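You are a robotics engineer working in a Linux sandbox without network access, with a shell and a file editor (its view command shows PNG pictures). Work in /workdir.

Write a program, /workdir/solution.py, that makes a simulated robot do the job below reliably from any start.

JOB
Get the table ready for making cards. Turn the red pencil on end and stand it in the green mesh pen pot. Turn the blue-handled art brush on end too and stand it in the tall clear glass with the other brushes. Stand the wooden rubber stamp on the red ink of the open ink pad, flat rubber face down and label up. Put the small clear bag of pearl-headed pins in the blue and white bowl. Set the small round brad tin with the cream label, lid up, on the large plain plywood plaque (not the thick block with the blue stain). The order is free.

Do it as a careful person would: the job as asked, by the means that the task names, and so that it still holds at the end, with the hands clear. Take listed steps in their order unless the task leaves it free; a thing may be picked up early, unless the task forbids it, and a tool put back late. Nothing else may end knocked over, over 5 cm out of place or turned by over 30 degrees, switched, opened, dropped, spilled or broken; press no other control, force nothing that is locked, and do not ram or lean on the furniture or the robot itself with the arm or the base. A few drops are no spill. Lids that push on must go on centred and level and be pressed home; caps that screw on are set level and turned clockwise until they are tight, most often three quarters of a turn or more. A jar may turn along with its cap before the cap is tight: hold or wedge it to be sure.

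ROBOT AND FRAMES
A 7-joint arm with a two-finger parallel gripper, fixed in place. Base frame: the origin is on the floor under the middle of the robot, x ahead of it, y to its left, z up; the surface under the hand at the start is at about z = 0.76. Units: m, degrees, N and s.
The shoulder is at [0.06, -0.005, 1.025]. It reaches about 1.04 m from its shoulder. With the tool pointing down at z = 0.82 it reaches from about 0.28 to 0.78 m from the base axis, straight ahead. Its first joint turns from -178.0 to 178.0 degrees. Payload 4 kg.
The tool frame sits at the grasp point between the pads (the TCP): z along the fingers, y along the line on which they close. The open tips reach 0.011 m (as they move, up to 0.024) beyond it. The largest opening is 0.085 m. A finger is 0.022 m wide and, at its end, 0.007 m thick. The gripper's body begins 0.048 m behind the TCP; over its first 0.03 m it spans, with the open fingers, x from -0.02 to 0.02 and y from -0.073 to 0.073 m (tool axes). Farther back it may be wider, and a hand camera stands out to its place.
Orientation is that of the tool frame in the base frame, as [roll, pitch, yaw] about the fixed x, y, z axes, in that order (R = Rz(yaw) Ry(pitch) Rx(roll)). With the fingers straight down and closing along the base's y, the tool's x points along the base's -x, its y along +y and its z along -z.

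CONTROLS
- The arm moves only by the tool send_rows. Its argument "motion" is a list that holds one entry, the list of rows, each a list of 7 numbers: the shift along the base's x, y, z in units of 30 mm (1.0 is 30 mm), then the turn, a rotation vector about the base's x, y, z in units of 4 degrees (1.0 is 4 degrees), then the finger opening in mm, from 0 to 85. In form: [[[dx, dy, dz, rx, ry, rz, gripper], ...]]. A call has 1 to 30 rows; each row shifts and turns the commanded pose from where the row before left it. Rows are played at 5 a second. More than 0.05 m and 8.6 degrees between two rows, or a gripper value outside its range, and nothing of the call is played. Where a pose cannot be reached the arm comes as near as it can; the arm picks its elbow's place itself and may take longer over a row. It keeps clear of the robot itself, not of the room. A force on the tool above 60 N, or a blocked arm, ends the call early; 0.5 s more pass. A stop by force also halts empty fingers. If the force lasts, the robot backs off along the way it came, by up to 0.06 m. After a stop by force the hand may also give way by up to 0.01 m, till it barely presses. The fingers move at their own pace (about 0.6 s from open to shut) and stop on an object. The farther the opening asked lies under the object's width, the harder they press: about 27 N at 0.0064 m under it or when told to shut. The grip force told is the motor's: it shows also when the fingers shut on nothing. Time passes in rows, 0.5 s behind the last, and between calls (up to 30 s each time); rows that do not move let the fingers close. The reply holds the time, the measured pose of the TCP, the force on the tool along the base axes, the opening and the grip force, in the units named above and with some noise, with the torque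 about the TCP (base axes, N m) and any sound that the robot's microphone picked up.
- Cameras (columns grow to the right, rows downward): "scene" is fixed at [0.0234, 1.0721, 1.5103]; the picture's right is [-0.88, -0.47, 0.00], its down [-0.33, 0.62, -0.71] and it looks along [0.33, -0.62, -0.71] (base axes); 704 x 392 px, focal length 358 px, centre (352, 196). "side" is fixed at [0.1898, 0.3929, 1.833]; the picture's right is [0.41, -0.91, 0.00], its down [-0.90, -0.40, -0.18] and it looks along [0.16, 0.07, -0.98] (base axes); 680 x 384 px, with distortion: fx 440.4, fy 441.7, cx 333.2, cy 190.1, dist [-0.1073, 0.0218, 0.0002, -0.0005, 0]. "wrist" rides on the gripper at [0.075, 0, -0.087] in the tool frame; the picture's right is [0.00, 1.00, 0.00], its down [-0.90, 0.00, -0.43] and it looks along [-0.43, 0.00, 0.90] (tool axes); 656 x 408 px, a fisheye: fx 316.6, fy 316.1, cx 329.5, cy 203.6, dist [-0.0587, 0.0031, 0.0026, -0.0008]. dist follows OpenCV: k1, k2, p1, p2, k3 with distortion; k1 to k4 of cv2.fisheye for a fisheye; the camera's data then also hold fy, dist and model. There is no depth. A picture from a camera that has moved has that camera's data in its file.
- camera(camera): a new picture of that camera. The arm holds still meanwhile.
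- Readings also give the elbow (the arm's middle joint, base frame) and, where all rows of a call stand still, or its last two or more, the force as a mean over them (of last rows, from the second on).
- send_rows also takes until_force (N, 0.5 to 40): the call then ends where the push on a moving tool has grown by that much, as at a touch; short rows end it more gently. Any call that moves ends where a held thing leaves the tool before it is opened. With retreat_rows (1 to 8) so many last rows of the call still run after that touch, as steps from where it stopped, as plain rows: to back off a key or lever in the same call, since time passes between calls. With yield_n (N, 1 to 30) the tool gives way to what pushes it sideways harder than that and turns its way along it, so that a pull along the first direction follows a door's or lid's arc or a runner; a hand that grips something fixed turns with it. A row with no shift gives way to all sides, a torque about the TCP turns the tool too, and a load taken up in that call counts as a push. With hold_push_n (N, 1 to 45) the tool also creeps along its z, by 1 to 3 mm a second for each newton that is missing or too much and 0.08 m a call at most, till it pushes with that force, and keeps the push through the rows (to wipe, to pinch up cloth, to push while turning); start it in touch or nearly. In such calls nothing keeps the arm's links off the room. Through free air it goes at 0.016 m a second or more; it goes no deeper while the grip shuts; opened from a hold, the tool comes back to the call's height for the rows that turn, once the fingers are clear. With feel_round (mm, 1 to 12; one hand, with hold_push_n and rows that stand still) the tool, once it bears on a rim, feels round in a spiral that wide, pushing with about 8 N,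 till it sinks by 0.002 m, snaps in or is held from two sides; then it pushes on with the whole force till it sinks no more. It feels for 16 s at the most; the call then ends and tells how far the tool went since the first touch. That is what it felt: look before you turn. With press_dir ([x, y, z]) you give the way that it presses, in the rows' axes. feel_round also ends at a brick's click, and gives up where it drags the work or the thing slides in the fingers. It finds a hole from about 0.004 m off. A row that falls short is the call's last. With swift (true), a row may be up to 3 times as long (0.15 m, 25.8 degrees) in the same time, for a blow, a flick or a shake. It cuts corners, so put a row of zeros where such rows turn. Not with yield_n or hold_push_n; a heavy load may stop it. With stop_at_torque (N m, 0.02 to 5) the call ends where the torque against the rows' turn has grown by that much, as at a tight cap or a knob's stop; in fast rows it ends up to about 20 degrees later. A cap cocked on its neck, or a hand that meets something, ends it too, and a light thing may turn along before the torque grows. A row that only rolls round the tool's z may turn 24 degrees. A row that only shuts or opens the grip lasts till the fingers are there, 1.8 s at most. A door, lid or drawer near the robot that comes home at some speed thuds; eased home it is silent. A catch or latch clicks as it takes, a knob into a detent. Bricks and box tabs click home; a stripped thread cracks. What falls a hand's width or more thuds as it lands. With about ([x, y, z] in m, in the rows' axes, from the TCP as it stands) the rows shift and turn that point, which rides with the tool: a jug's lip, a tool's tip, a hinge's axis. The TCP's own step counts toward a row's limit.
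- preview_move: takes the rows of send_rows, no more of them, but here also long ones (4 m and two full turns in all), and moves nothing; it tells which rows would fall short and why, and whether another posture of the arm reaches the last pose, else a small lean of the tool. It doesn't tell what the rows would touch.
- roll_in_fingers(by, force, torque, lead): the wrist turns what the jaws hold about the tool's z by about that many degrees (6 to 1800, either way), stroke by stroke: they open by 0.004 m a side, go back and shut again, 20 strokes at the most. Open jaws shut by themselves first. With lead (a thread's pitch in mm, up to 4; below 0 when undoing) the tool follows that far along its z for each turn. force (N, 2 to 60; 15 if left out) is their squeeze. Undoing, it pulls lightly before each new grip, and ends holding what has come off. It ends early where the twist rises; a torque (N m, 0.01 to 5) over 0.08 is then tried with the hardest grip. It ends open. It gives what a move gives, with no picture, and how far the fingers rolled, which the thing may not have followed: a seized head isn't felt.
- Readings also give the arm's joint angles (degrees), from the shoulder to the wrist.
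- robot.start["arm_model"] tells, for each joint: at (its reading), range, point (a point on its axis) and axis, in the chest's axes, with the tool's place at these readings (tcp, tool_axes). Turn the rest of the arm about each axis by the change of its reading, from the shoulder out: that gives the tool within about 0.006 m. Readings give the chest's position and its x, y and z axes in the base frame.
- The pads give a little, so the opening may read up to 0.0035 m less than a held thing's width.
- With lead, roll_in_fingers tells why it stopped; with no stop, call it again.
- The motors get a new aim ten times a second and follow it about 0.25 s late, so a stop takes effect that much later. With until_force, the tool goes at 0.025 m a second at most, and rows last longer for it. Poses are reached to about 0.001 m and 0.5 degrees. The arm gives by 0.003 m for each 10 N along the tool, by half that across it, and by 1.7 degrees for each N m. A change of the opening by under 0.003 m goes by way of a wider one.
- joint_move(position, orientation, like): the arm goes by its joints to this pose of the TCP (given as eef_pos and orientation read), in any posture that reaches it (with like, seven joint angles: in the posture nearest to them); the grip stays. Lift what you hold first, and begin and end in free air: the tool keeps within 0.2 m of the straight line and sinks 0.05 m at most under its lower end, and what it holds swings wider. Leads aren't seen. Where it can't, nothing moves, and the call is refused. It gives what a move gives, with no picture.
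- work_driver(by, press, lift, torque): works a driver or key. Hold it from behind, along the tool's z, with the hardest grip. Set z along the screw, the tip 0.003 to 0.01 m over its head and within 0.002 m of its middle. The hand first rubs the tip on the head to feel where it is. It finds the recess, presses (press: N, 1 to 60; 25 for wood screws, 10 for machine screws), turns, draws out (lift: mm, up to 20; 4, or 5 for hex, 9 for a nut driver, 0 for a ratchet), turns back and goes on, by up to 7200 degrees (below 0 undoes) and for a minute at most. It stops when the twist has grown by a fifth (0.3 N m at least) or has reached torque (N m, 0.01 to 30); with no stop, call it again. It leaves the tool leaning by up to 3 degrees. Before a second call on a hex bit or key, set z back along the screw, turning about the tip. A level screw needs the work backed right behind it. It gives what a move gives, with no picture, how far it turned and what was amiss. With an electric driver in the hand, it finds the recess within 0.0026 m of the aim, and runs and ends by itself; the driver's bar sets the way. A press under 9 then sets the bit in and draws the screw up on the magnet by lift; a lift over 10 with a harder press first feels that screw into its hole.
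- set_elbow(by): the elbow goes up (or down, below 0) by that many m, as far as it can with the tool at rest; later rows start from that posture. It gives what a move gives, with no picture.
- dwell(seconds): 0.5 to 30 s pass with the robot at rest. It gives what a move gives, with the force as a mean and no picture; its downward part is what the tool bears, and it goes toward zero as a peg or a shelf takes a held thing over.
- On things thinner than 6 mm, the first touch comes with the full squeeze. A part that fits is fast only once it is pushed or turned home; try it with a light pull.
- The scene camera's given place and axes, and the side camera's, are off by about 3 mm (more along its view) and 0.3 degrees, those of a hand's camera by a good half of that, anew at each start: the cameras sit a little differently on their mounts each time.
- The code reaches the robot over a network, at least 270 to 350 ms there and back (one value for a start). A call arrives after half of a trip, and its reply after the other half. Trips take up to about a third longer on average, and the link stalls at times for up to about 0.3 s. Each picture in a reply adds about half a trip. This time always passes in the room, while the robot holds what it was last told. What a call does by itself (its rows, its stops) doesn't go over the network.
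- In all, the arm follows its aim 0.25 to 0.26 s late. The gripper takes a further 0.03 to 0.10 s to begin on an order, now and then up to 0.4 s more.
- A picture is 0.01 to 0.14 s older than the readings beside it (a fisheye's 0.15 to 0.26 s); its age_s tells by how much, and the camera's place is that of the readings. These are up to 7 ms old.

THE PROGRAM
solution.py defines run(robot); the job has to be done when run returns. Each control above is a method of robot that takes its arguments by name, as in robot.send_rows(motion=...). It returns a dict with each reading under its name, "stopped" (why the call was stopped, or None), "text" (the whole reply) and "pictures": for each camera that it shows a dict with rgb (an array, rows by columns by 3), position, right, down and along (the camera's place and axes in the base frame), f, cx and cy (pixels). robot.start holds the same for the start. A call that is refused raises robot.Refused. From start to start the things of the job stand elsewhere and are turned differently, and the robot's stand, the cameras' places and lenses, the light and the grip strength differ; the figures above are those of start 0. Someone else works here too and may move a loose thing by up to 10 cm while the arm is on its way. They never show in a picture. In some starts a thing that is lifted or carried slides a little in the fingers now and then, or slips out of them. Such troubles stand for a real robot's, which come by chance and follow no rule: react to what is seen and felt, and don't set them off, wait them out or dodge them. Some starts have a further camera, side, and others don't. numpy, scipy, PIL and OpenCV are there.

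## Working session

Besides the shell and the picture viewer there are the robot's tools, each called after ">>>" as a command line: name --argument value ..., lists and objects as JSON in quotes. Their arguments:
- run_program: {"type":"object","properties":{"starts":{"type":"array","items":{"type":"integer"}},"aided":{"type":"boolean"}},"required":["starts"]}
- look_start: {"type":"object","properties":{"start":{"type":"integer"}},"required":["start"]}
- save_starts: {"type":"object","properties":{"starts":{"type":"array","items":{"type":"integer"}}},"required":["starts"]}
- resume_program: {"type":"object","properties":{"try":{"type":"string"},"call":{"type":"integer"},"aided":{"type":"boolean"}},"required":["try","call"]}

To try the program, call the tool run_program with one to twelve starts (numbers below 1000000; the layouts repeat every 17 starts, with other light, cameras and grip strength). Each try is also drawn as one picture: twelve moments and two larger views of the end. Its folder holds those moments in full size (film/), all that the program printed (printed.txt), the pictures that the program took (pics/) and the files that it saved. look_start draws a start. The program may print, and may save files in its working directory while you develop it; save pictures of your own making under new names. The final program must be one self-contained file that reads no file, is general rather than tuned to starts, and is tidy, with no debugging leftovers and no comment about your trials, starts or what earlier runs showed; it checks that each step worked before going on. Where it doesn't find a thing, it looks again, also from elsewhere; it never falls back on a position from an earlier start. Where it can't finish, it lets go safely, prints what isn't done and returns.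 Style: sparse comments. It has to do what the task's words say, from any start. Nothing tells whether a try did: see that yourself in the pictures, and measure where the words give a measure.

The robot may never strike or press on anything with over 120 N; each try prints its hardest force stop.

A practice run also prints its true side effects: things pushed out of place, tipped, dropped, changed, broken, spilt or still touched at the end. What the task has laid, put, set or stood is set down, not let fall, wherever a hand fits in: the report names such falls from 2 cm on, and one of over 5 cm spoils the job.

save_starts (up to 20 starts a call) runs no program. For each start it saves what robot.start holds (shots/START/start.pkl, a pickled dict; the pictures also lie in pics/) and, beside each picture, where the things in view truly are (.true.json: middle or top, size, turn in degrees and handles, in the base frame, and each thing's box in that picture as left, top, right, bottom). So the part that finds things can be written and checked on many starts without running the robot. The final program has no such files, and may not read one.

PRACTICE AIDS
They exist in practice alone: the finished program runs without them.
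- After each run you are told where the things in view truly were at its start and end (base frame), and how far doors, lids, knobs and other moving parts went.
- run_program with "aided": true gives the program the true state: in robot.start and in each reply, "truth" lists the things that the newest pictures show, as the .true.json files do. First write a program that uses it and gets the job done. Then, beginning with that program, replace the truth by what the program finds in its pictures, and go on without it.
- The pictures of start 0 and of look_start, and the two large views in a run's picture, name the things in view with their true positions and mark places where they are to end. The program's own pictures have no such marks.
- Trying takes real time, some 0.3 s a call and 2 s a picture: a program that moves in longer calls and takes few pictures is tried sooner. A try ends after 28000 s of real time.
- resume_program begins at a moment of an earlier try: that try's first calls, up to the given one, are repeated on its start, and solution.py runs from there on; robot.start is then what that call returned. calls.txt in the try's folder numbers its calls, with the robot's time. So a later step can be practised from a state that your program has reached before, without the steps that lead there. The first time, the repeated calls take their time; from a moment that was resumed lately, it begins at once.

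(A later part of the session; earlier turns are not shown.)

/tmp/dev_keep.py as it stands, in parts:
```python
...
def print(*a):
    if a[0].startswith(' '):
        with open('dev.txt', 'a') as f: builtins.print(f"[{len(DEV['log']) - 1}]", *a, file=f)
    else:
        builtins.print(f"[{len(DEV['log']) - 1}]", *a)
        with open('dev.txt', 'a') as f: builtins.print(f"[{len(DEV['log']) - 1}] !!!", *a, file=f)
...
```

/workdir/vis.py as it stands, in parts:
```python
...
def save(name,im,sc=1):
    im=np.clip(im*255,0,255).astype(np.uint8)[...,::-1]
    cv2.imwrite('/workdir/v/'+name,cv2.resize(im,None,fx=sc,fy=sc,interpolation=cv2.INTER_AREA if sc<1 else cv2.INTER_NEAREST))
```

View /workdir/v/ends.png

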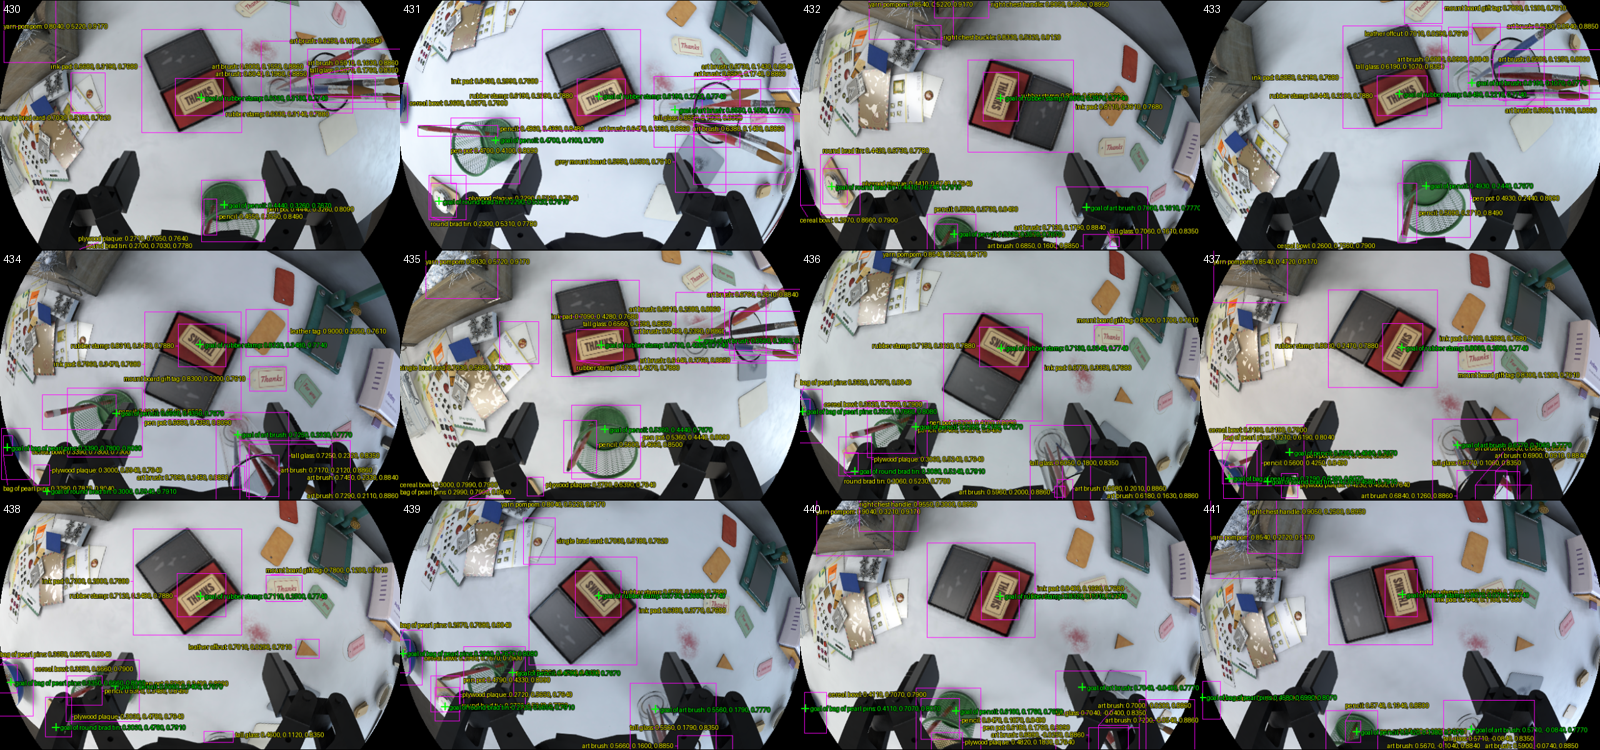

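View /workdir/runs/036_start436/film.png

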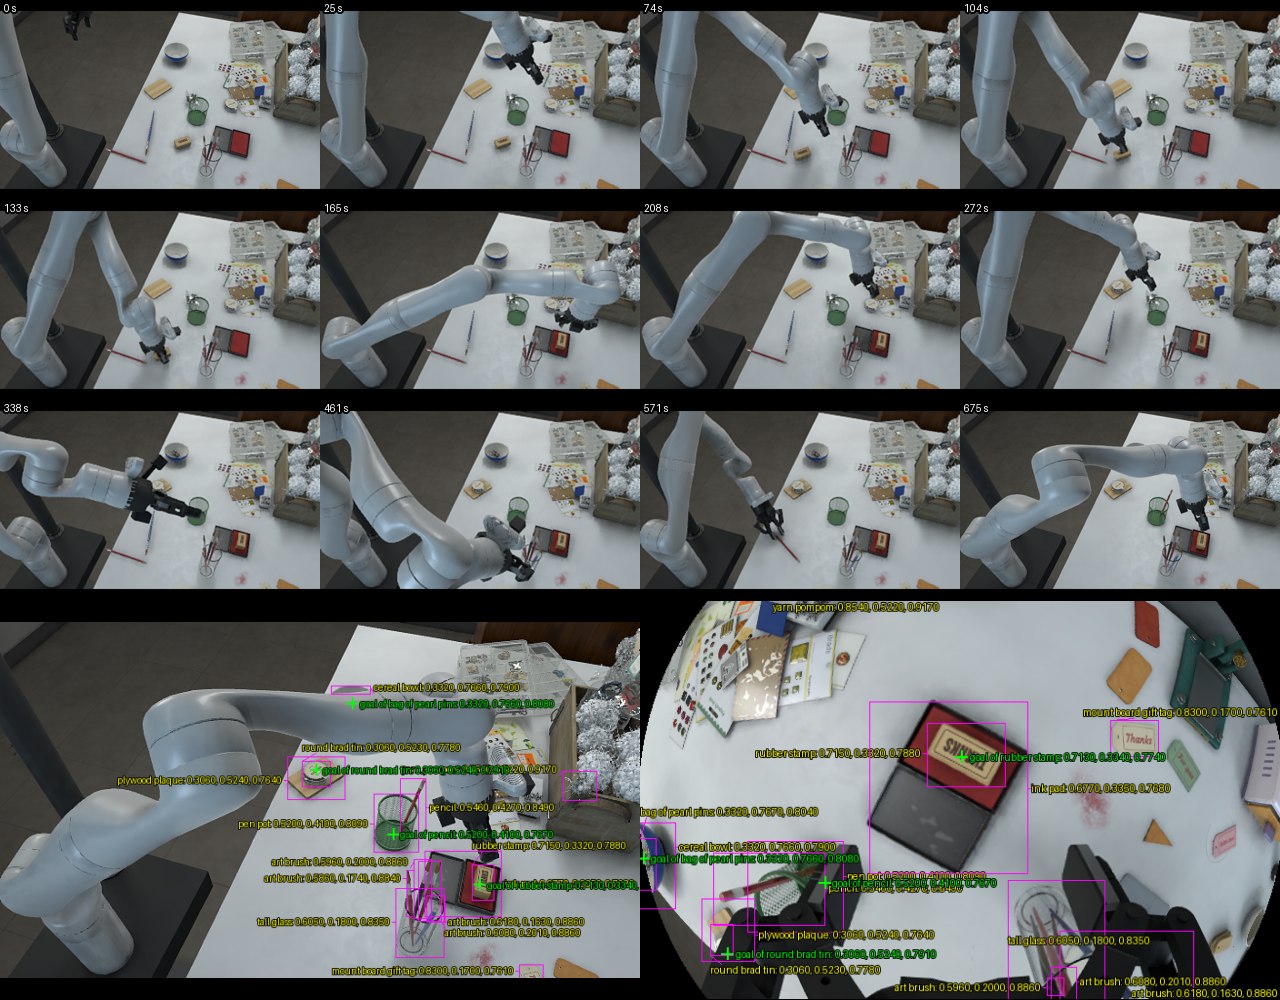

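>>> run_program --starts '[442,443,444,445,446,10007,23456,77777,314159,500009,654321,987654]'

```text
start 442: the program ran to its end; ended at 657 s after 336 calls; force stops 0; side effects: none; picture: runs/037_start442/film.png
truly, at the start (base frame, m): pencil middle [0.325, 0.491, 0.764], turned 104.0 degrees; pen pot middle [0.459, 0.439, 0.809], turned -123.0 degrees; art brush middle [0.364, 0.278, 0.765], turned 53.0 degrees; tall glass middle [0.625, 0.22, 0.835], turned 149.0 degrees; rubber stamp middle [0.513, 0.315, 0.774], turned -85.0 degrees; ink pad top [0.745, 0.423, 0.774], turned -170.0 degrees; bag of pearl pins middle [0.429, 0.625, 0.783], turned -104.0 degrees; cereal bowl middle [0.379, 0.755, 0.79], turned 4.0 degrees; round brad tin middle [0.606, 0.572, 0.769], turned -138.0 degrees; plywood plaque middle [0.228, 0.767, 0.764], turned 171.0 degrees; art brush middle [0.605, 0.225, 0.886], turned 168.0 degrees; art brush middle [0.605, 0.213, 0.886], turned -161.0 degrees; art brush middle [0.629, 0.2, 0.884], turned -116.0 degrees; cream mount board middle [0.5, 0.1, 0.761], turned -81.0 degrees
truly, at the end (base frame, m): pencil middle [0.483, 0.459, 0.85], turned -139.0 degrees; pen pot middle [0.459, 0.439, 0.809], turned -123.0 degrees; art brush middle [0.637, 0.236, 0.886], turned 50.0 degrees; tall glass middle [0.625, 0.22, 0.835], turned 149.0 degrees; rubber stamp middle [0.746, 0.424, 0.788], turned 10.0 degrees; ink pad top [0.745, 0.423, 0.774], turned -170.0 degrees; bag of pearl pins middle [0.381, 0.758, 0.804], turned -23.0 degrees; cereal bowl middle [0.379, 0.755, 0.79], turned 4.0 degrees; round brad tin middle [0.227, 0.766, 0.778], turned -107.0 degrees; plywood plaque middle [0.228, 0.767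, 0.764], turned 171.0 degrees; art brush middle [0.605, 0.225, 0.886], turned 168.0 degrees; ink pad middle [0.751, 0.387, 0.768], turned -170.0 degrees; art brush middle [0.605, 0.213, 0.886], turned -161.0 degrees; yarn pompom middle [0.804, 0.572, 0.917], turned -91.0 degrees; art brush middle [0.629, 0.2, 0.884], turned -116.0 degrees; right chest handle middle [0.855, 0.55, 0.895], turned to 70.0 degrees (shut -50.0, open 78.0)
truly, parts that move: right chest buckle turns from 170 (shut) to 0 (open) degrees: 22 at the start, 22 to 22 on the way, 22 at the end; right chest handle turns from -50 (shut) to 78 (open) degrees: 70 at the start, 70 to 70 on the way, 70 at the end; charm organiser right clip turns from 0 (shut) to 100 (open) degrees: -0 at the start, -0 to -0 on the way, -0 at the end
bag: things have been moved
brush: a move was stopped (stopped in row 8: the held thing left the tool; the commanded pose is now the measured one)
brush: the brush has slipped out of the fingers
brush: a move was stopped (stopped in row 1: the held thing left the tool; the commanded pose is now the measured one)
All five things are in their places.

start 443: the program ran to its end; ended at 588 s after 288 calls; force stops 0; side effects: none; picture: runs/037_start443/film.png
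truly, at the start (base frame, m): pencil middle [0.249, 0.319, 0.764], turned 161.0 degrees; pen pot middle [0.463, 0.382, 0.809], turned 179.0 degrees; art brush middle [0.394, 0.182, 0.765], turned 85.0 degrees; tall glass middle [0.53, 0.155, 0.835], turned -138.0 degrees; rubber stamp middle [0.635, 0.406, 0.774], turned 28.0 degrees; ink pad top [0.762, 0.323, 0.774], turned -58.0 degrees; bag of pearl pins middle [0.494, 0.523, 0.783], turned 30.0 degrees; cereal bowl middle [0.406, 0.78, 0.79], turned -169.0 degrees; round brad tin middle [0.606, 0.522, 0.769], turned -138.0 degrees; plywood plaque middle [0.213, 0.427, 0.764], turned 86.0 degrees; art brush middle [0.519, 0.137, 0.886], turned -120.0 degrees; art brush middle [0.531, 0.133, 0.886], turned -89.0 degrees; art brush middle [0.55, 0.153, 0.884], turned -44.0 degrees
truly, at the end (base frame, m): pencil middle [0.49, 0.397, 0.849], turned 17.0 degrees; pen pot middle [0.463, 0.382, 0.809], turned 179.0 degrees; art brush middle [0.526, 0.176, 0.886], turned 102.0 degrees; tall glass middle [0.53, 0.155, 0.835], turned -138.0 degrees; rubber stamp middle [0.761, 0.324, 0.788], turned -58.0 degrees; ink pad top [0.762, 0.323, 0.774], turned -58.0 degrees; bag of pearl pins middle [0.407, 0.779, 0.804], turned -28.0 degrees; cereal bowl middle [0.406, 0.78, 0.79], turned -169.0 degrees; round brad tin middle [0.213, 0.426, 0.778], turned -111.0 degrees; plywood plaque middle [0.213, 0.427, 0.764], turned 86.0 degrees; ink pad middle [0.793, 0.342, 0.768], turned -58.0 degrees; art brush middle [0.55, 0.153, 0.884], turned -45.0 degrees; yarn pompom middle [0.803, 0.522, 0.917], turned -91.0 degrees; mount board gift tag middle [0.78, 0.17, 0.761], turned -62.0 degrees; art brush middle [0.531, 0.133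, 0.886], turned -89.0 degrees; right chest handle middle [0.854, 0.5, 0.895], turned to 70.0 degrees (shut -50.0, open 78.0)
truly, parts that move: right chest handle turns from -50 (shut) to 78 (open) degrees: 70 at the start, 70 to 70 on the way, 70 at the end; right chest buckle turns from 170 (shut) to 0 (open) degrees: 22 at the start, 22 to 22 on the way, 22 at the end; charm organiser right clip turns from 0 (shut) to 100 (open) degrees: -0 at the start, -0 to -0 on the way, -0 at the end
stamp: things have been moved
pencil: the pencil has slipped out of the fingers
All five things are in their places.

start 444: the program ran to its end; ended at 440 s after 225 calls; force stops 0; side effects: none; picture: runs/037_start444/film.png
truly, at the start (base frame, m): pencil middle [0.294, 0.394, 0.764], turned -28.0 degrees; pen pot middle [0.448, 0.391, 0.809], turned -117.0 degrees; art brush middle [0.303, 0.161, 0.765], turned -80.0 degrees; tall glass middle [0.537, 0.112, 0.835], turned 9.0 degrees; rubber stamp middle [0.441, 0.209, 0.774], turned 2.0 degrees; ink pad top [0.613, 0.294, 0.774], turned -135.0 degrees; bag of pearl pins middle [0.463, 0.573, 0.783], turned -80.0 degrees; cereal bowl middle [0.381, 0.771, 0.79], turned 63.0 degrees; round brad tin middle [0.606, 0.472, 0.769], turned -138.0 degrees; plywood plaque middle [0.369, 0.538, 0.764], turned -94.0 degrees
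truly, at the end (base frame, m): pencil middle [0.474, 0.407, 0.849], turned -150.0 degrees; pen pot middle [0.448, 0.391, 0.809], turned -117.0 degrees; art brush middle [0.53, 0.092, 0.886], turned -109.0 degrees; tall glass middle [0.537, 0.112, 0.835], turned 9.0 degrees; rubber stamp middle [0.614, 0.295, 0.788], turned 45.0 degrees; ink pad top [0.613, 0.294, 0.774], turned -135.0 degrees; bag of pearl pins middle [0.38, 0.771, 0.804], turned -28.0 degrees; cereal bowl middle [0.381, 0.771, 0.79], turned 63.0 degrees; round brad tin middle [0.369, 0.538, 0.778], turned -119.0 degrees; plywood plaque middle [0.369, 0.538, 0.764], turned -94.0 degrees; art brush middle [0.548, 0.13, 0.886], turned 58.0 degrees; art brush middle [0.556, 0.121, 0.886], turned 27.0 degrees; art brush middle [0.521, 0.124, 0.884], turned 103.0 degrees; ink pad middle [0.639, 0.269, 0.768], turned -135.0 degrees; single brad card middle [0.703, 0.468, 0.762], turned -81.0 degrees; yarn pompom middle [0.804, 0.472, 0.917], turned -91.0 degrees
truly, parts that move: charm organiser right clip turns from 0 (shut) to 100 (open) degrees: -0 at the start, -0 to -0 on the way, -0 at the end; charm organiser left clip turns from 0 (shut) to 100 (open) degrees: -0 at the start, -0 to -0 on the way, -0 at the end
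All five things are in their places.

start 445: the program ran to its end; ended at 861 s after 453 calls; force stops 0; side effects: none; picture: runs/037_start445/film.png
truly, at the start (base frame, m): pencil middle [0.297, -0.148, 0.764], turned 99.0 degrees; pen pot middle [0.681, -0.045, 0.809], turned 2.0 degrees; art brush middle [0.506, 0.014, 0.765], turned -19.0 degrees; tall glass middle [0.806, -0.108, 0.835], turned 5.0 degrees; rubber stamp middle [0.587, -0.087, 0.774], turned -34.0 degrees; ink pad top [0.81, 0.07, 0.774], turned -179.0 degrees; bag of pearl pins middle [0.441, 0.273, 0.783], turned 173.0 degrees; cereal bowl middle [0.421, 0.63, 0.79], turned 2.0 degrees; round brad tin middle [0.706, 0.221, 0.769], turned -138.0 degrees; plywood plaque middle [0.461, 0.408, 0.764], turned -122.0 degrees
truly, at the end (base frame, m): pencil middle [0.713, -0.046, 0.85], turned -180.0 degrees; pen pot middle [0.681, -0.045, 0.809], turned 2.0 degrees; art brush middle [0.795, -0.126, 0.885], turned -131.0 degrees; tall glass middle [0.806, -0.108, 0.835], turned 5.0 degrees; rubber stamp middle [0.81, 0.071, 0.788], turned 0.0 degrees; ink pad top [0.81, 0.07, 0.774], turned -179.0 degrees; bag of pearl pins middle [0.42, 0.63, 0.804], turned -26.0 degrees; cereal bowl middle [0.42, 0.629, 0.79], turned 2.0 degrees; round brad tin middle [0.46, 0.407, 0.778], turned -111.0 degrees; plywood plaque middle [0.461, 0.408, 0.764], turned -122.0 degrees; art brush middle [0.791, -0.095, 0.884], turned 99.0 degrees; art brush middle [0.819, -0.091, 0.886], turned 54.0 degrees; art brush middle [0.825, -0.1, 0.886], turned 23.0 degrees; ink pad middle [0.81, 0.034, 0.768], turned -179.0 degrees; yarn pompom middle [0.904, 0.221, 0.917], turned -91.0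 degrees; right chest handle middle [0.955, 0.2, 0.895], turned to 70.0 degrees (shut -50.0, open 78.0)
truly, parts that move: charm organiser lid turns from 0 (shut) to 165 (open) degrees: -0 at the start, -0 to -0 on the way, -0 at the end; charm organiser left clip turns from 0 (shut) to 100 (open) degrees: -0 at the start, -0 to -0 on the way, -0 at the end; charm organiser right clip turns from 0 (shut) to 100 (open) degrees: -0 at the start, -0 to -0 on the way, -0 at the end; right chest buckle turns from 170 (shut) to 0 (open) degrees: 22 at the start, 22 to 22 on the way, 22 at the end; right chest handle turns from -50 (shut) to 78 (open) degrees: 70 at the start, 70 to 70 on the way, 70 at the end; press lever turns from 0 (shut) to 95 (open) degrees: -0 at the start, -0 to -0 on the way, -0 at the end
stamp: a move was stopped (stopped in row 15: the held thing left the tool; the commanded pose is now the measured one)
stamp: the stamp is not seen where it was
stamp: the stamp is not seen where it was
brush: a move was stopped (stopped in row 8: the held thing left the tool; the commanded pose is now the measured one)
brush: a move was stopped (stopped in row 8: the held thing left the tool; the commanded pose is now the measured one)
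brush: the brush has slipped out of the fingers
All five things are in their places.

start 446: the program ran to its end; ended at 605 s after 286 calls; force stops 0; side effects: brush jar art brush2 was pushed out of place; picture: runs/037_start446/film.png
truly, at the start (base frame, m): pencil middle [0.394, 0.301, 0.764], turned 78.0 degrees; pen pot middle [0.49, 0.306, 0.809], turned -93.0 degrees; art brush middle [0.318, 0.285, 0.765], turned 84.0 degrees; tall glass middle [0.516, 0.131, 0.835], turned -82.0 degrees; rubber stamp middle [0.47, 0.22, 0.774], turned -90.0 degrees; ink pad top [0.676, 0.279, 0.774], turned 93.0 degrees; bag of pearl pins middle [0.485, 0.437, 0.783], turned 115.0 degrees; cereal bowl middle [0.386, 0.697, 0.79], turned 166.0 degrees; round brad tin middle [0.606, 0.472, 0.769], turned -138.0 degrees; plywood plaque middle [0.236, 0.52, 0.764], turned -79.0 degrees; art brush middle [0.525, 0.112, 0.886], turned -64.0 degrees; art brush middle [0.534, 0.12, 0.886], turned -33.0 degrees; art brush middle [0.528, 0.147, 0.884], turned 13.0 degrees; cream mount board middle [0.5, 0.0, 0.761], turned -81.0 degrees
truly, at the end (base frame, m): pencil middle [0.513, 0.327, 0.85], turned -138.0 degrees; pen pot middle [0.49, 0.306, 0.809], turned -93.0 degrees; art brush middle [0.513, 0.145, 0.88], turned 74.0 degrees; tall glass middle [0.516, 0.131, 0.835], turned -81.0 degrees; rubber stamp middle [0.675, 0.279, 0.788], turned -87.0 degrees; ink pad top [0.677, 0.279, 0.774], turned 93.0 degrees; bag of pearl pins middle [0.385, 0.696, 0.804], turned -30.0 degrees; cereal bowl middle [0.385, 0.697, 0.79], turned 167.0 degrees; round brad tin middle [0.234, 0.52, 0.778], turned -107.0 degrees; plywood plaque middle [0.236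, 0.52, 0.764], turned -79.0 degrees; art brush middle [0.524, 0.12, 0.881], turned -77.0 degrees; art brush middle [0.502, 0.128, 0.88], turned 176.0 degrees; art brush middle [0.503, 0.12, 0.882], turned 180.0 degrees; ink pad middle [0.641, 0.277, 0.768], turned 93.0 degrees; yarn pompom middle [0.803, 0.472, 0.917], turned -91.0 degrees; mount board gift tag middle [0.78, 0.12, 0.761], turned -62.0 degrees
truly, parts that move: charm organiser right clip turns from 0 (shut) to 100 (open) degrees: -0 at the start, -0 to -0 on the way, -0 at the end
All five things are in their places.

start 10007: the program ran to its end; ended at 512 s after 257 calls; force stops 0; side effects: none; picture: runs/037_start10007/film.png
truly, at the start (base frame, m): pencil middle [0.293, 0.147, 0.764], turned -3.0 degrees; pen pot middle [0.52, 0.41, 0.809], turned -90.0 degrees; art brush middle [0.349, 0.281, 0.765], turned -80.0 degrees; tall glass middle [0.605, 0.18, 0.835], turned 64.0 degrees; rubber stamp middle [0.493, 0.264, 0.774], turned 38.0 degrees; ink pad top [0.713, 0.334, 0.774], turned 88.0 degrees; bag of pearl pins middle [0.48, 0.505, 0.783], turned 108.0 degrees; cereal bowl middle [0.332, 0.766, 0.79], turned 73.0 degrees; round brad tin middle [0.656, 0.522, 0.769], turned -138.0 degrees; plywood plaque middle [0.306, 0.524, 0.764], turned -122.0 degrees; art brush middle [0.586, 0.174, 0.884], turned 158.0 degrees; art brush middle [0.596, 0.2, 0.886], turned 113.0 degrees; art brush middle [0.608, 0.201, 0.886], turned 82.0 degrees; cream mount board middle [0.55, 0.05, 0.761], turned -81.0 degrees
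truly, at the end (base frame, m): pencil middle [0.543, 0.429, 0.849], turned -139.0 degrees; pen pot middle [0.52, 0.41, 0.809], turned -90.0 degrees; art brush middle [0.614, 0.161, 0.886], turned -64.0 degrees; tall glass middle [0.605, 0.18, 0.835], turned 64.0 degrees; rubber stamp middle [0.714, 0.334, 0.788], turned 88.0 degrees; ink pad top [0.713, 0.334, 0.774], turned 88.0 degrees; bag of pearl pins middle [0.334, 0.767, 0.804], turned 71.0 degrees; cereal bowl middle [0.333, 0.765, 0.79], turned 72.0 degrees; round brad tin middle [0.306, 0.524, 0.778], turned -114.0 degrees; plywood plaque middle [0.306, 0.524, 0.764], turned -122.0 degrees; art brush middle [0.608, 0.201, 0.886], turned 82.0 degrees; art brush middle [0.596, 0.2, 0.886], turned 113.0 degrees; art brush middle [0.586, 0.174, 0.884], turned 158.0 degrees; ink pad middle [0.677, 0.335, 0.768], turned 88.0 degrees; yarn pompom middle [0.854, 0.522, 0.917], turned -91.0 degrees; mount board gift tag middle [0.83, 0.17, 0.761], turned -62.0 degrees
truly, parts that move: charm organiser right clip turns from 0 (shut) to 100 (open) degrees: -0 at the start, -0 to -0 on the way, -0 at the end
All five things are in their places.

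start 23456: the program ran to its end; ended at 498 s after 253 calls; force stops 0; side effects: none; picture: runs/037_start23456/film.png
truly, at the start (base frame, m): pencil middle [0.247, 0.327, 0.764], turned -82.0 degrees; pen pot middle [0.506, 0.34, 0.809], turned 60.0 degrees; art brush middle [0.389, 0.229, 0.765], turned 89.0 degrees; tall glass middle [0.46, 0.112, 0.835], turned -7.0 degrees; rubber stamp middle [0.568, 0.175, 0.774], turned -180.0 degrees; ink pad top [0.711, 0.25, 0.774], turned -33.0 degrees; bag of pearl pins middle [0.431, 0.507, 0.783], turned 27.0 degrees; cereal bowl middle [0.335, 0.666, 0.79], turned 62.0 degrees; round brad tin middle [0.606, 0.472, 0.769], turned -138.0 degrees; plywood plaque middle [0.303, 0.478, 0.764], turned -177.0 degrees; art brush middle [0.448, 0.128, 0.884], turned 87.0 degrees; art brush middle [0.476, 0.126, 0.886], turned 42.0 degrees; art brush middle [0.481, 0.116, 0.886], turned 11.0 degrees; cream mount board middle [0.5, 0.0, 0.761], turned -81.0 degrees; grey mount board middle [0.595, 0.0, 0.761], turned -97.0 degrees
truly, at the end (base frame, m): pencil middle [0.522, 0.34, 0.835], turned -176.0 degrees; pen pot middle [0.506, 0.34, 0.809], turned 60.0 degrees; art brush middle [0.447, 0.095, 0.886], turned -131.0 degrees; tall glass middle [0.46, 0.112, 0.835], turned -7.0 degrees; rubber stamp middle [0.71, 0.249, 0.788], turned -32.0 degrees; ink pad top [0.711, 0.251, 0.774], turned -32.0 degrees; bag of pearl pins middle [0.334, 0.666, 0.804], turned -20.0 degrees; cereal bowl middle [0.335, 0.665, 0.79], turned 62.0 degrees; round brad tin middle [0.303, 0.477, 0.778], turned -116.0 degrees; plywood plaque middle [0.303, 0.478, 0.764], turned -177.0 degrees; ink pad middle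 [0.73, 0.281, 0.768], turned -32.0 degrees; art brush middle [0.476, 0.126, 0.886], turned 42.0 degrees; art brush middle [0.481, 0.116, 0.886], turned 11.0 degrees; art brush middle [0.448, 0.128, 0.884], turned 87.0 degrees; mount board gift tag middle [0.78, 0.12, 0.761], turned -62.0 degrees; leather offcut middle [0.701, 0.029, 0.761], turned -70.0 degrees
truly, parts that move: right chest handle turns from -50 (shut) to 78 (open) degrees: 70 at the start, 70 to 70 on the way, 70 at the end; charm organiser right clip turns from 0 (shut) to 100 (open) degrees: -0 at the start, -0 to -0 on the way, -0 at the end
All five things are in their places.

start 77777: the program ran to its end; ended at 468 s after 236 calls; force stops 0; side effects: none; picture: runs/037_start77777/film.png
truly, at the start (base frame, m): pencil middle [0.294, 0.394, 0.764], turned -28.0 degrees; pen pot middle [0.448, 0.391, 0.809], turned -117.0 degrees; art brush middle [0.303, 0.161, 0.765], turned -80.0 degrees; tall glass middle [0.537, 0.112, 0.835], turned 9.0 degrees; rubber stamp middle [0.441, 0.209, 0.774], turned 2.0 degrees; ink pad top [0.613, 0.294, 0.774], turned -135.0 degrees; bag of pearl pins middle [0.463, 0.573, 0.783], turned -80.0 degrees; cereal bowl middle [0.381, 0.771, 0.79], turned 63.0 degrees; round brad tin middle [0.606, 0.472, 0.769], turned -138.0 degrees; plywood plaque middle [0.369, 0.538, 0.764], turned -94.0 degrees; art brush middle [0.521, 0.124, 0.884], turned 103.0 degrees; art brush middle [0.548, 0.13, 0.886], turned 58.0 degrees; art brush middle [0.556, 0.121, 0.886], turned 27.0 degrees; cream mount board middle [0.5, 0.0, 0.761], turned -81.0 degrees; ink pad middle [0.639, 0.269, 0.768], turned -135.0 degrees; grey mount board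 middle [0.595, 0.0, 0.761], turned -97.0 degrees
truly, at the end (base frame, m): pencil middle [0.471, 0.411, 0.85], turned -133.0 degrees; pen pot middle [0.448, 0.391, 0.809], turned -117.0 degrees; art brush middle [0.527, 0.093, 0.885], turned -122.0 degrees; tall glass middle [0.537, 0.112, 0.835], turned 9.0 degrees; rubber stamp middle [0.613, 0.295, 0.788], turned 45.0 degrees; ink pad top [0.614, 0.295, 0.774], turned -135.0 degrees; bag of pearl pins middle [0.38, 0.768, 0.804], turned -29.0 degrees; cereal bowl middle [0.381, 0.771, 0.79], turned 63.0 degrees; round brad tin middle [0.37, 0.537, 0.778], turned -118.0 degrees; plywood plaque middle [0.369, 0.538, 0.764], turned -94.0 degrees; art brush middle [0.548, 0.13, 0.886], turned 58.0 degrees; art brush middle [0.556, 0.121, 0.886], turned 27.0 degrees; art brush middle [0.521, 0.124, 0.884], turned 103.0 degrees; ink pad middle [0.639, 0.269, 0.768], turned -135.0 degrees; single brad card middle [0.703, 0.468, 0.762], turned -81.0 degrees; yarn pompom middle [0.804, 0.472, 0.917], turned -91.0 degrees
truly, parts that move: charm organiser right clip turns from 0 (shut) to 100 (open) degrees: -0 at the start, -0 to -0 on the way, -0 at the end
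bag: things have been moved
All five things are in their places.

start 314159: the program ran to its end; ended at 527 s after 259 calls; force stops 0; side effects: none; picture: runs/037_start314159/film.png
truly, at the start (base frame, m): pencil middle [0.301, 0.162, 0.764], turned -99.0 degrees; pen pot middle [0.542, 0.138, 0.809], turned -8.0 degrees; art brush middle [0.34, -0.028, 0.765], turned -169.0 degrees; tall glass middle [0.571, -0.084, 0.835], turned 127.0 degrees; rubber stamp middle [0.562, 0.018, 0.774], turned -49.0 degrees; ink pad top [0.807, 0.076, 0.774], turned 20.0 degrees; bag of pearl pins middle [0.455, 0.268, 0.783], turned -48.0 degrees; cereal bowl middle [0.458, 0.699, 0.79], turned -38.0 degrees; round brad tin middle [0.656, 0.272, 0.769], turned -138.0 degrees; plywood plaque middle [0.331, 0.499, 0.764], turned -9.0 degrees; art brush middle [0.549, -0.083, 0.886], turned 176.0 degrees; art brush middle [0.554, -0.072, 0.886], turned 145.0 degrees; art brush middle [0.567, -0.104, 0.884], turned -139.0 degrees; cream mount board middle [0.55, -0.2, 0.761], turned -81.0 degrees; grey mount board middle [0.645, -0.2, 0.761], turned -97.0 degrees
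truly, at the end (base frame, m): pencil middle [0.574, 0.133, 0.85], turned 160.0 degrees; pen pot middle [0.542, 0.138, 0.809], turned -8.0 degrees; art brush middle [0.59, -0.075, 0.886], turned 26.0 degrees; tall glass middle [0.571, -0.084, 0.835], turned 127.0 degrees; rubber stamp middle [0.807, 0.077, 0.788], turned 20.0 degrees; ink pad top [0.807, 0.076, 0.774], turned 20.0 degrees; bag of pearl pins middle [0.458, 0.699, 0.804], turned -32.0 degrees; cereal bowl middle [0.458, 0.699, 0.79], turned -38.0 degrees; round brad tin middle [0.33, 0.498, 0.778], turned -101.0 degrees; plywood plaque middle [0.331, 0.499, 0.764], turned -9.0 degrees; ink pad middle [0.794, 0.11, 0.768], turned 20.0 degrees; yarn pompom middle [0.854, 0.272, 0.917], turned -91.0 degrees; right chest handle middle [0.905, 0.25, 0.895], turned to 70.0 degrees (shut -50.0, open 78.0); art brush middle [0.554, -0.072, 0.886], turned 145.0 degrees; art brush middle [0.549, -0.083, 0.886], turned 176.0 degrees; art brush middle [0.567, -0.104, 0.884], turned -139.0 degrees
truly, parts that move: charm organiser right clip turns from 0 (shut) to 100 (open) degrees: -0 at the start, -0 to -0 on the way, -0 at the end; charm organiser left clip turns from 0 (shut) to 100 (open) degrees: -0 at the start, -0 to -0 on the way, -0 at the end; right chest handle turns from -50 (shut) to 78 (open) degrees: 70 at the start, 70 to 70 on the way, 70 at the end; right chest buckle turns from 170 (shut) to 0 (open) degrees: 22 at the start, 22 to 22 on the way, 22 at the end
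All five things are in their places.

start 500009: the program ran to its end; ended at 517 s after 253 calls; force stops 0; side effects: none; picture: runs/037_start500009/film.png
truly, at the start (base frame, m): pencil middle [0.241, 0.18, 0.764], turned 57.0 degrees; pen pot middle [0.443, 0.402, 0.809], turned 40.0 degrees; art brush middle [0.354, 0.451, 0.765], turned 98.0 degrees; tall glass middle [0.607, 0.176, 0.835], turned -158.0 degrees; rubber stamp middle [0.498, 0.211, 0.774], turned -78.0 degrees; ink pad top [0.632, 0.314, 0.774], turned -82.0 degrees; bag of pearl pins middle [0.491, 0.559, 0.783], turned -78.0 degrees; cereal bowl middle [0.248, 0.882, 0.79], turned -175.0 degrees; round brad tin middle [0.606, 0.522, 0.769], turned -138.0 degrees; plywood plaque middle [0.271, 0.705, 0.764], turned 124.0 degrees
truly, at the end (base frame, m): pencil middle [0.467, 0.423, 0.85], turned 35.0 degrees; pen pot middle [0.443, 0.402, 0.809], turned 40.0 degrees; art brush middle [0.604, 0.197, 0.885], turned 104.0 degrees; tall glass middle [0.607, 0.176, 0.835], turned -158.0 degrees; rubber stamp middle [0.632, 0.315, 0.788], turned -81.0 degrees; ink pad top [0.632, 0.313, 0.774], turned -81.0 degrees; bag of pearl pins middle [0.247, 0.881, 0.803], turned -15.0 degrees; cereal bowl middle [0.248, 0.881, 0.79], turned -175.0 degrees; round brad tin middle [0.271, 0.705, 0.778], turned -108.0 degrees; plywood plaque middle [0.271, 0.705, 0.764], turned 124.0 degrees; art brush middle [0.591, 0.163, 0.886], turned -140.0 degrees; art brush middle [0.625, 0.167, 0.884], turned -64.0 degrees; art brush middle [0.6, 0.155, 0.886], turned -109.0 degrees; ink pad middle [0.668, 0.319, 0.768], turned -81.0 degrees; yarn pompom middle [0.804, 0.522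, 0.917], turned -91.0 degrees; single brad card middle [0.703, 0.518, 0.762], turned -81.0 degrees
truly, parts that move: charm organiser right clip turns from 0 (shut) to 100 (open) degrees: -0 at the start, -0 to -0 on the way, -0 at the end; charm organiser left clip turns from 0 (shut) to 100 (open) degrees: -0 at the start, -0 to -0 on the way, -0 at the end
All five things are in their places.

start 654321: the program ran to its end; ended at 503 s after 245 calls; force stops 0; side effects: none; picture: runs/037_start654321/film.png
truly, at the start (base frame, m): pencil middle [0.296, 0.193, 0.764], turned -117.0 degrees; pen pot middle [0.493, 0.244, 0.809], turned 91.0 degrees; art brush middle [0.394, 0.212, 0.765], turned -97.0 degrees; tall glass middle [0.619, 0.107, 0.835], turned 105.0 degrees; rubber stamp middle [0.479, 0.105, 0.774], turned 94.0 degrees; ink pad top [0.649, 0.222, 0.774], turned -94.0 degrees; bag of pearl pins middle [0.599, 0.368, 0.783], turned 159.0 degrees; cereal bowl middle [0.26, 0.756, 0.79], turned 147.0 degrees; round brad tin middle [0.606, 0.472, 0.769], turned -138.0 degrees; plywood plaque middle [0.275, 0.505, 0.764], turned -170.0 degrees
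truly, at the end (base frame, m): pencil middle [0.512, 0.269, 0.85], turned -123.0 degrees; pen pot middle [0.493, 0.244, 0.809], turned 91.0 degrees; art brush middle [0.637, 0.096, 0.885], turned -45.0 degrees; tall glass middle [0.619, 0.107, 0.835], turned 105.0 degrees; rubber stamp middle [0.65, 0.223, 0.788], turned -87.0 degrees; ink pad top [0.649, 0.221, 0.774], turned -94.0 degrees; bag of pearl pins middle [0.261, 0.757, 0.804], turned 166.0 degrees; cereal bowl middle [0.26, 0.756, 0.79], turned 147.0 degrees; round brad tin middle [0.275, 0.504, 0.778], turned -112.0 degrees; plywood plaque middle [0.275, 0.505, 0.764], turned -170.0 degrees; art brush middle [0.608, 0.125, 0.886], turned 123.0 degrees; art brush middle [0.6, 0.116, 0.886], turned 154.0 degrees; art brush middle [0.608, 0.09, 0.884], turned -161.0 degrees; ink pad middle [0.685, 0.218, 0.768], turned -94.0 degrees; mount board gift tag middle [0.78, 0.12, 0.761], turned -62.0 degrees; leather offcut middle [0.701, 0.029, 0.761], turned -70.0 degrees
truly, parts that move: right chest buckle turns from 170 (shut) to 0 (open) degrees: 22 at the start, 22 to 22 on the way, 22 at the end; charm organiser right clip turns from 0 (shut) to 100 (open) degrees: -0 at the start, -0 to -0 on the way, -0 at the end; charm organiser left clip turns from 0 (shut) to 100 (open) degrees: -0 at the start, -0 to -0 on the way, -0 at the end; press lever turns from 0 (shut) to 95 (open) degrees: -0 at the start, -0 to -0 on the way, -0 at the end
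bag: things have been moved
All five things are in their places.

start 987654: the program ran to its end; ended at 840 s after 435 calls; force stops 0; side effects: none; picture: runs/037_start987654/film.png
truly, at the start (base frame, m): pencil middle [0.241, 0.18, 0.764], turned 57.0 degrees; pen pot middle [0.443, 0.402, 0.809], turned 40.0 degrees; art brush middle [0.354, 0.451, 0.765], turned 98.0 degrees; tall glass middle [0.607, 0.176, 0.835], turned -158.0 degrees; rubber stamp middle [0.498, 0.211, 0.774], turned -78.0 degrees; ink pad top [0.632, 0.314, 0.774], turned -82.0 degrees; bag of pearl pins middle [0.491, 0.559, 0.783], turned -78.0 degrees; cereal bowl middle [0.248, 0.882, 0.79], turned -175.0 degrees; round brad tin middle [0.606, 0.522, 0.769], turned -138.0 degrees; plywood plaque middle [0.271, 0.705, 0.764], turned 124.0 degrees
truly, at the end (base frame, m): pencil middle [0.468, 0.422, 0.849], turned -136.0 degrees; pen pot middle [0.443, 0.402, 0.809], turned 40.0 degrees; art brush middle [0.608, 0.197, 0.886], turned 86.0 degrees; tall glass middle [0.607, 0.176, 0.835], turned -158.0 degrees; rubber stamp middle [0.633, 0.315, 0.788], turned -82.0 degrees; ink pad top [0.632, 0.313, 0.774], turned -81.0 degrees; bag of pearl pins middle [0.248, 0.881, 0.803], turned -14.0 degrees; cereal bowl middle [0.248, 0.882, 0.79], turned -175.0 degrees; round brad tin middle [0.272, 0.705, 0.778], turned -108.0 degrees; plywood plaque middle [0.271, 0.705, 0.764], turned 124.0 degrees; art brush middle [0.591, 0.163, 0.886], turned -140.0 degrees; art brush middle [0.625, 0.167, 0.884], turned -64.0 degrees; art brush middle [0.6, 0.155, 0.886], turned -109.0 degrees; ink pad middle [0.668, 0.319, 0.768], turned -81.0 degrees; yarn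 pompom middle [0.804, 0.522, 0.917], turned -91.0 degrees; single brad card middle [0.703, 0.518, 0.762], turned -81.0 degrees
truly, parts that move: charm organiser right clip turns from 0 (shut) to 100 (open) degrees: -0 at the start, -0 to -0 on the way, -0 at the end; charm organiser left clip turns from 0 (shut) to 100 (open) degrees: -0 at the start, -0 to -0 on the way, -0 at the end; right chest handle turns from -50 (shut) to 78 (open) degrees: 70 at the start, 70 to 70 on the way, 70 at the end
brush: a move was stopped (stopped in row 2: the held thing left the tool; the commanded pose is now the measured one)
brush: a move was stopped (stopped in row 8: the held thing left the tool; the commanded pose is now the measured one)
pencil: a move was stopped (the held thing left the tool; the commanded pose is now the measured one)
pencil: a move was stopped (stopped in row 1: the held thing left the tool; the commanded pose is now the measured one)
All five things are in their places.
```

```bash
cd /workdir && cmp solution.py final_v3.py; ls runs/037_start446 runs/037_start446/pics runs/037_start446/film | head -150; cat runs/037_start446/printed.txt; head -c 1500 runs/037_start446/calls.txt
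```

```text
runs/037_start446:
calls.txt
film
film.png
pics
printed.txt
solution.py

runs/037_start446/film:
00_0s.png
01_27s.png
02_73s.png
03_116s.png
04_148s.png
05_180s.png
06_234s.png
07_280s.png
08_349s.png
09_432s.png
10_506s.png
11_605s.png

runs/037_start446/pics:
000_scene.json
000_scene.png
000_side.json
000_side.png
000_wrist.json
000_wrist.png
011_wrist.json
011_wrist.png
014_wrist.json
014_wrist.png
018_wrist.json
018_wrist.png
022_wrist.json
022_wrist.png
025_wrist.json
025_wrist.png
029_wrist.json
029_wrist.png
033_wrist.json
033_wrist.png
037_wrist.json
037_wrist.png
041_wrist.json
041_wrist.png
044_wrist.json
044_wrist.png
051_wrist.json
051_wrist.png
055_wrist.json
055_wrist.png
060_wrist.json
060_wrist.png
067_wrist.json
067_wrist.png
071_wrist.json
071_wrist.png
074_wrist.json
074_wrist.png
078_wrist.json
078_wrist.png
080_wrist.json
080_wrist.png
087_wrist.json
087_wrist.png
091_wrist.json
091_wrist.png
095_wrist.json
095_wrist.png
101_wrist.json
101_wrist.png
104_wrist.json
104_wrist.png
108_wrist.json
108_wrist.png
111_wrist.json
111_wrist.png
113_wrist.json
113_wrist.png
120_wrist.json
120_wrist.png
124_wrist.json
124_wrist.png
128_wrist.json
128_wrist.png
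135_wrist.json
135_wrist.png
138_wrist.json
138_wrist.png
142_wrist.json
142_wrist.png
145_wrist.json
145_wrist.png
151_wrist.json
151_wrist.png
154_wrist.json
154_wrist.png
157_wrist.json
157_wrist.png
161_wrist.json
161_wrist.png
165_wrist.json
165_wrist.png
181_wrist.json
181_wrist.png
184_wrist.json
184_wrist.png
187_wrist.json
187_wrist.png
192_wrist.json
192_wrist.png
200_wrist.json
200_wrist.png
202_wrist.json
202_wrist.png
204_wrist.json
204_wrist.png
208_wrist.json
208_wrist.png
211_wrist.json
211_wrist.png
218_wrist.json
218_wrist.png
221_wrist.json
221_wrist.png
224_wrist.json
224_wrist.png
227_wrist.json
227_wrist.png
230_wrist.json
230_wrist.png
234_wrist.json
234_wrist.png
237_wrist.json
237_wrist.png
240_wrist.json
240_wrist.png
243_wrist.json
243_wrist.png
246_wrist.json
246_wrist.png
250_wrist.json
250_wrist.png
255_wrist.json
255_wrist.png
259_wrist.json
259_wrist.png
263_wrist.json
All five things are in their places.
1 0.8 s preview_move
2 5.7 s send_rows
3 10.9 s send_rows
4 11.4 s preview_move
5 15.0 s send_rows
6 22.1 s joint_move
7 23.1 s send_rows
8 23.5 s camera
9 24.2 s preview_move
10 26.8 s send_rows
11 27.2 s camera
12 28.0 s preview_move
13 30.4 s send_rows
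14 30.8 s camera
15 31.6 s preview_move
16 34.5 s send_rows
17 34.9 s camera
18 35.7 s preview_move
19 38.1 s send_rows
20 38.6 s camera
21 39.3 s preview_move
22 42.5 s send_rows
23 43.0 s camera
24 73.4 s preview_move
25 77.2 s send_rows
26 77.6 s camera
27 94.9 s preview_move
28 98.9 s send_rows
29 99.4 s camera
30 101.8 s send_rows
31 105.2 s send_rows
32 105.5 s camera
33 108.9 s send_rows
34 109.3 s camera
35 112.7 s send_rows
36 114.1 s send_rows
37 115.6 s send_rows
38 116.4 s preview_move
39 120.7 s send_rows
40 121.1 s camera
41 123.0 s send_rows
42 127.1 s send_rows
43 127.4 s camera
44 129.2 s send_rows
45 131.1 s send_rows
46 133.7 s send_rows
47 134.1 s camera
48 136.7 s send_rows
49 139.1 s send_rows
50 140.2 s preview_move
51 142.9 s send_rows
52 144.2 s send_rows
53 144.5 s camera
54 146.1 s preview_move
55 148.0 s send_rows
56 148.5 s camera
57 150.6 s preview_move
58 151.9 s send_rows
59 152.3 s camera
60 155.1 s send_rows
61 159.1 s send_rows
62 159.4 s camera
63 162.5 s send_rows
64 162.9 s camera
65 165.7 s send_rows
66 167.2 s send_rows
67 168.7 s send_rows
68 169.8 s preview_move
69 173.9 s send_rows
70 174.3 s camera
71 176.1 s send_rows
72 180.2 s send_rows
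73 180.6 s camera
74 182.4 s send_rows
75 
```

View /workdir/runs/037_start446/film.png

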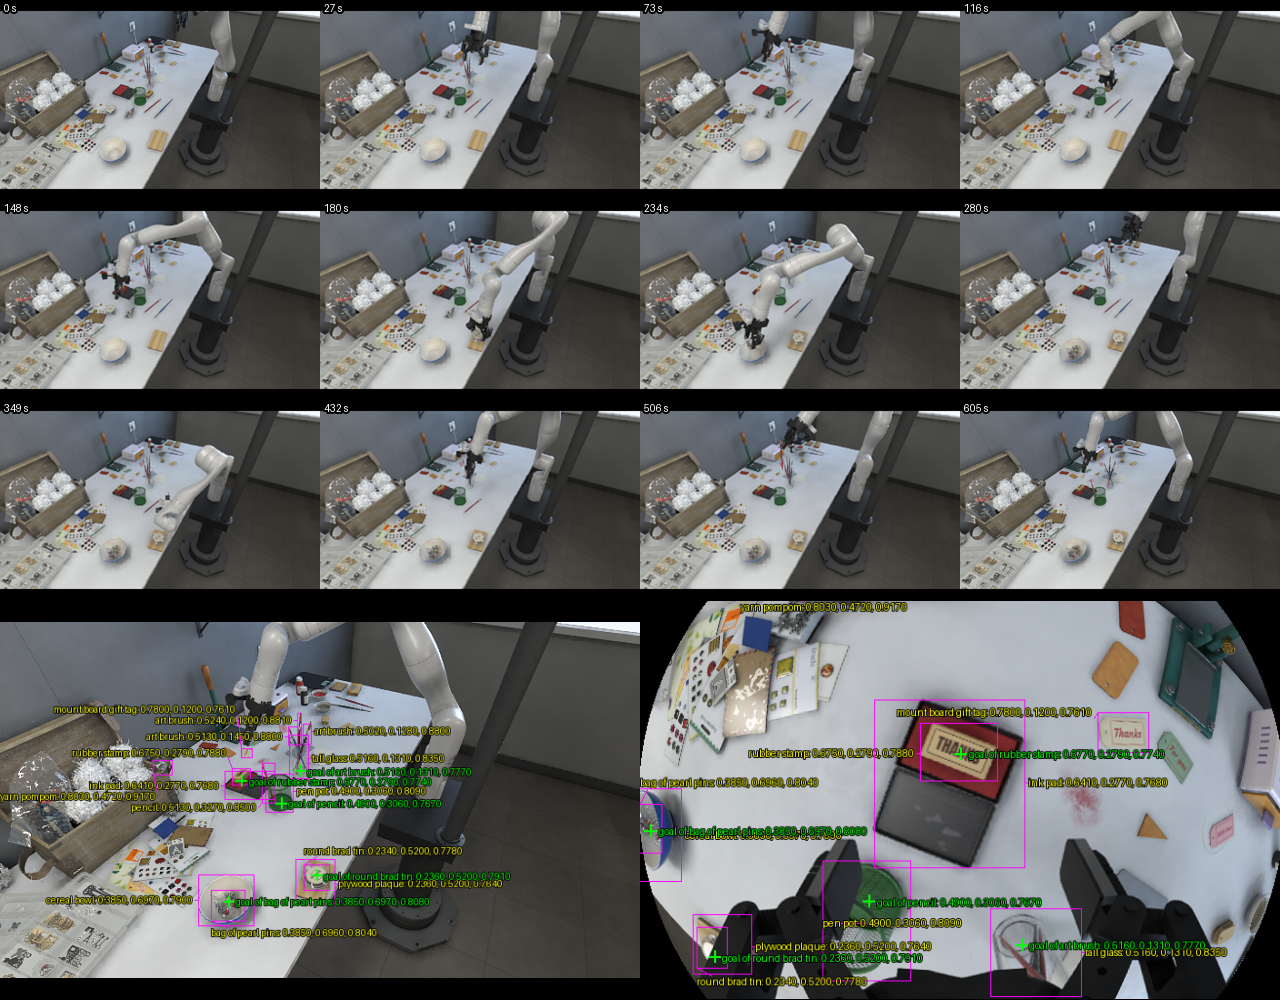

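```bash
cd /workdir && sed -n 125,225p runs/037_start446/calls.txt | awk '{printf "%s:%s:%s  ", $1,$2,$4}'; echo; python3 - <<'E'
from PIL import Image, ImageDraw
import glob
fs=[f for f in sorted(glob.glob('runs/037_start446/pics/*_wrist.png')) if 135<=int(f.split('/')[-1][:3])<=211]
print(len(fs))
W=Image.new('RGB',(4*492,((len(fs)+3)//4)*306))
for i,f in enumerate(fs):
    c=Image.open(f).convert('RGB').resize((492,306)); ImageDraw.Draw(c).text((3,3),f.split('/')[-1][:3],fill='yellow'); W.paste(c,((i%4)*492,(i//4)*306))
W.save('v/m446.png')
E
```

```text
125:281.3:send_rows  126:281.7:camera  127:282.6:preview_move  128:287.2:send_rows  129:287.6:camera  130:291.6:preview_move  131:293.4:send_rows  132:293.9:camera  133:295.7:send_rows  134:299.0:send_rows  135:299.3:camera  136:301.9:send_rows  137:304.6:send_rows  138:305.6:send_rows  139:306.0:camera  140:309.2:send_rows  141:310.7:send_rows  142:312.1:send_rows  143:313.0:preview_move  144:315.0:send_rows  145:319.1:send_rows  146:321.1:send_rows  147:323.3:send_rows  148:325.1:send_rows  149:327.7:send_rows  150:328.4:preview_move  151:331.3:send_rows  152:332.8:send_rows  153:333.1:camera  154:334.7:preview_move  155:340.4:send_rows  156:340.8:camera  157:342.9:send_rows  158:346.1:send_rows  159:346.5:camera  160:349.3:send_rows  161:351.6:send_rows  162:352.7:send_rows  163:353.0:camera  164:356.3:send_rows  165:358.0:send_rows  166:359.4:send_rows  167:360.4:preview_move  168:367.8:send_rows  169:374.2:send_rows  170:374.6:camera  171:376.8:send_rows  172:377.2:camera  173:379.5:send_rows  174:379.9:camera  175:381.6:send_rows  176:387.3:send_rows  177:387.6:camera  178:392.5:send_rows  179:394.6:send_rows  180:395.0:camera  181:397.5:send_rows  182:399.9:send_rows  183:400.6:preview_move  184:406.6:send_rows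  185:408.1:send_rows  186:408.5:camera  187:409.5:preview_move  188:413.7:send_rows  189:414.1:camera  190:415.4:preview_move  191:417.7:send_rows  192:418.2:camera  193:419.2:preview_move  194:421.5:send_rows  195:421.9:camera  196:423.0:preview_move  197:426.5:send_rows  198:426.9:camera  199:428.0:preview_move  200:431.5:send_rows  201:431.9:camera  202:433.5:preview_move  203:438.1:send_rows  204:438.5:camera  205:440.7:preview_move  206:443.7:send_rows  207:444.1:camera  208:445.6:preview_move  209:448.7:send_rows  210:449.2:camera  211:450.7:preview_move  212:453.7:send_rows  213:454.1:camera  214:455.8:preview_move  215:461.2:send_rows  216:461.6:camera  217:463.5:preview_move  218:465.3:send_rows  219:472.0:joint_move  220:474.6:send_rows  221:475.1:camera  222:476.9:send_rows  223:480.0:send_rows  224:480.4:camera  225:483.4:send_rows  
18
```

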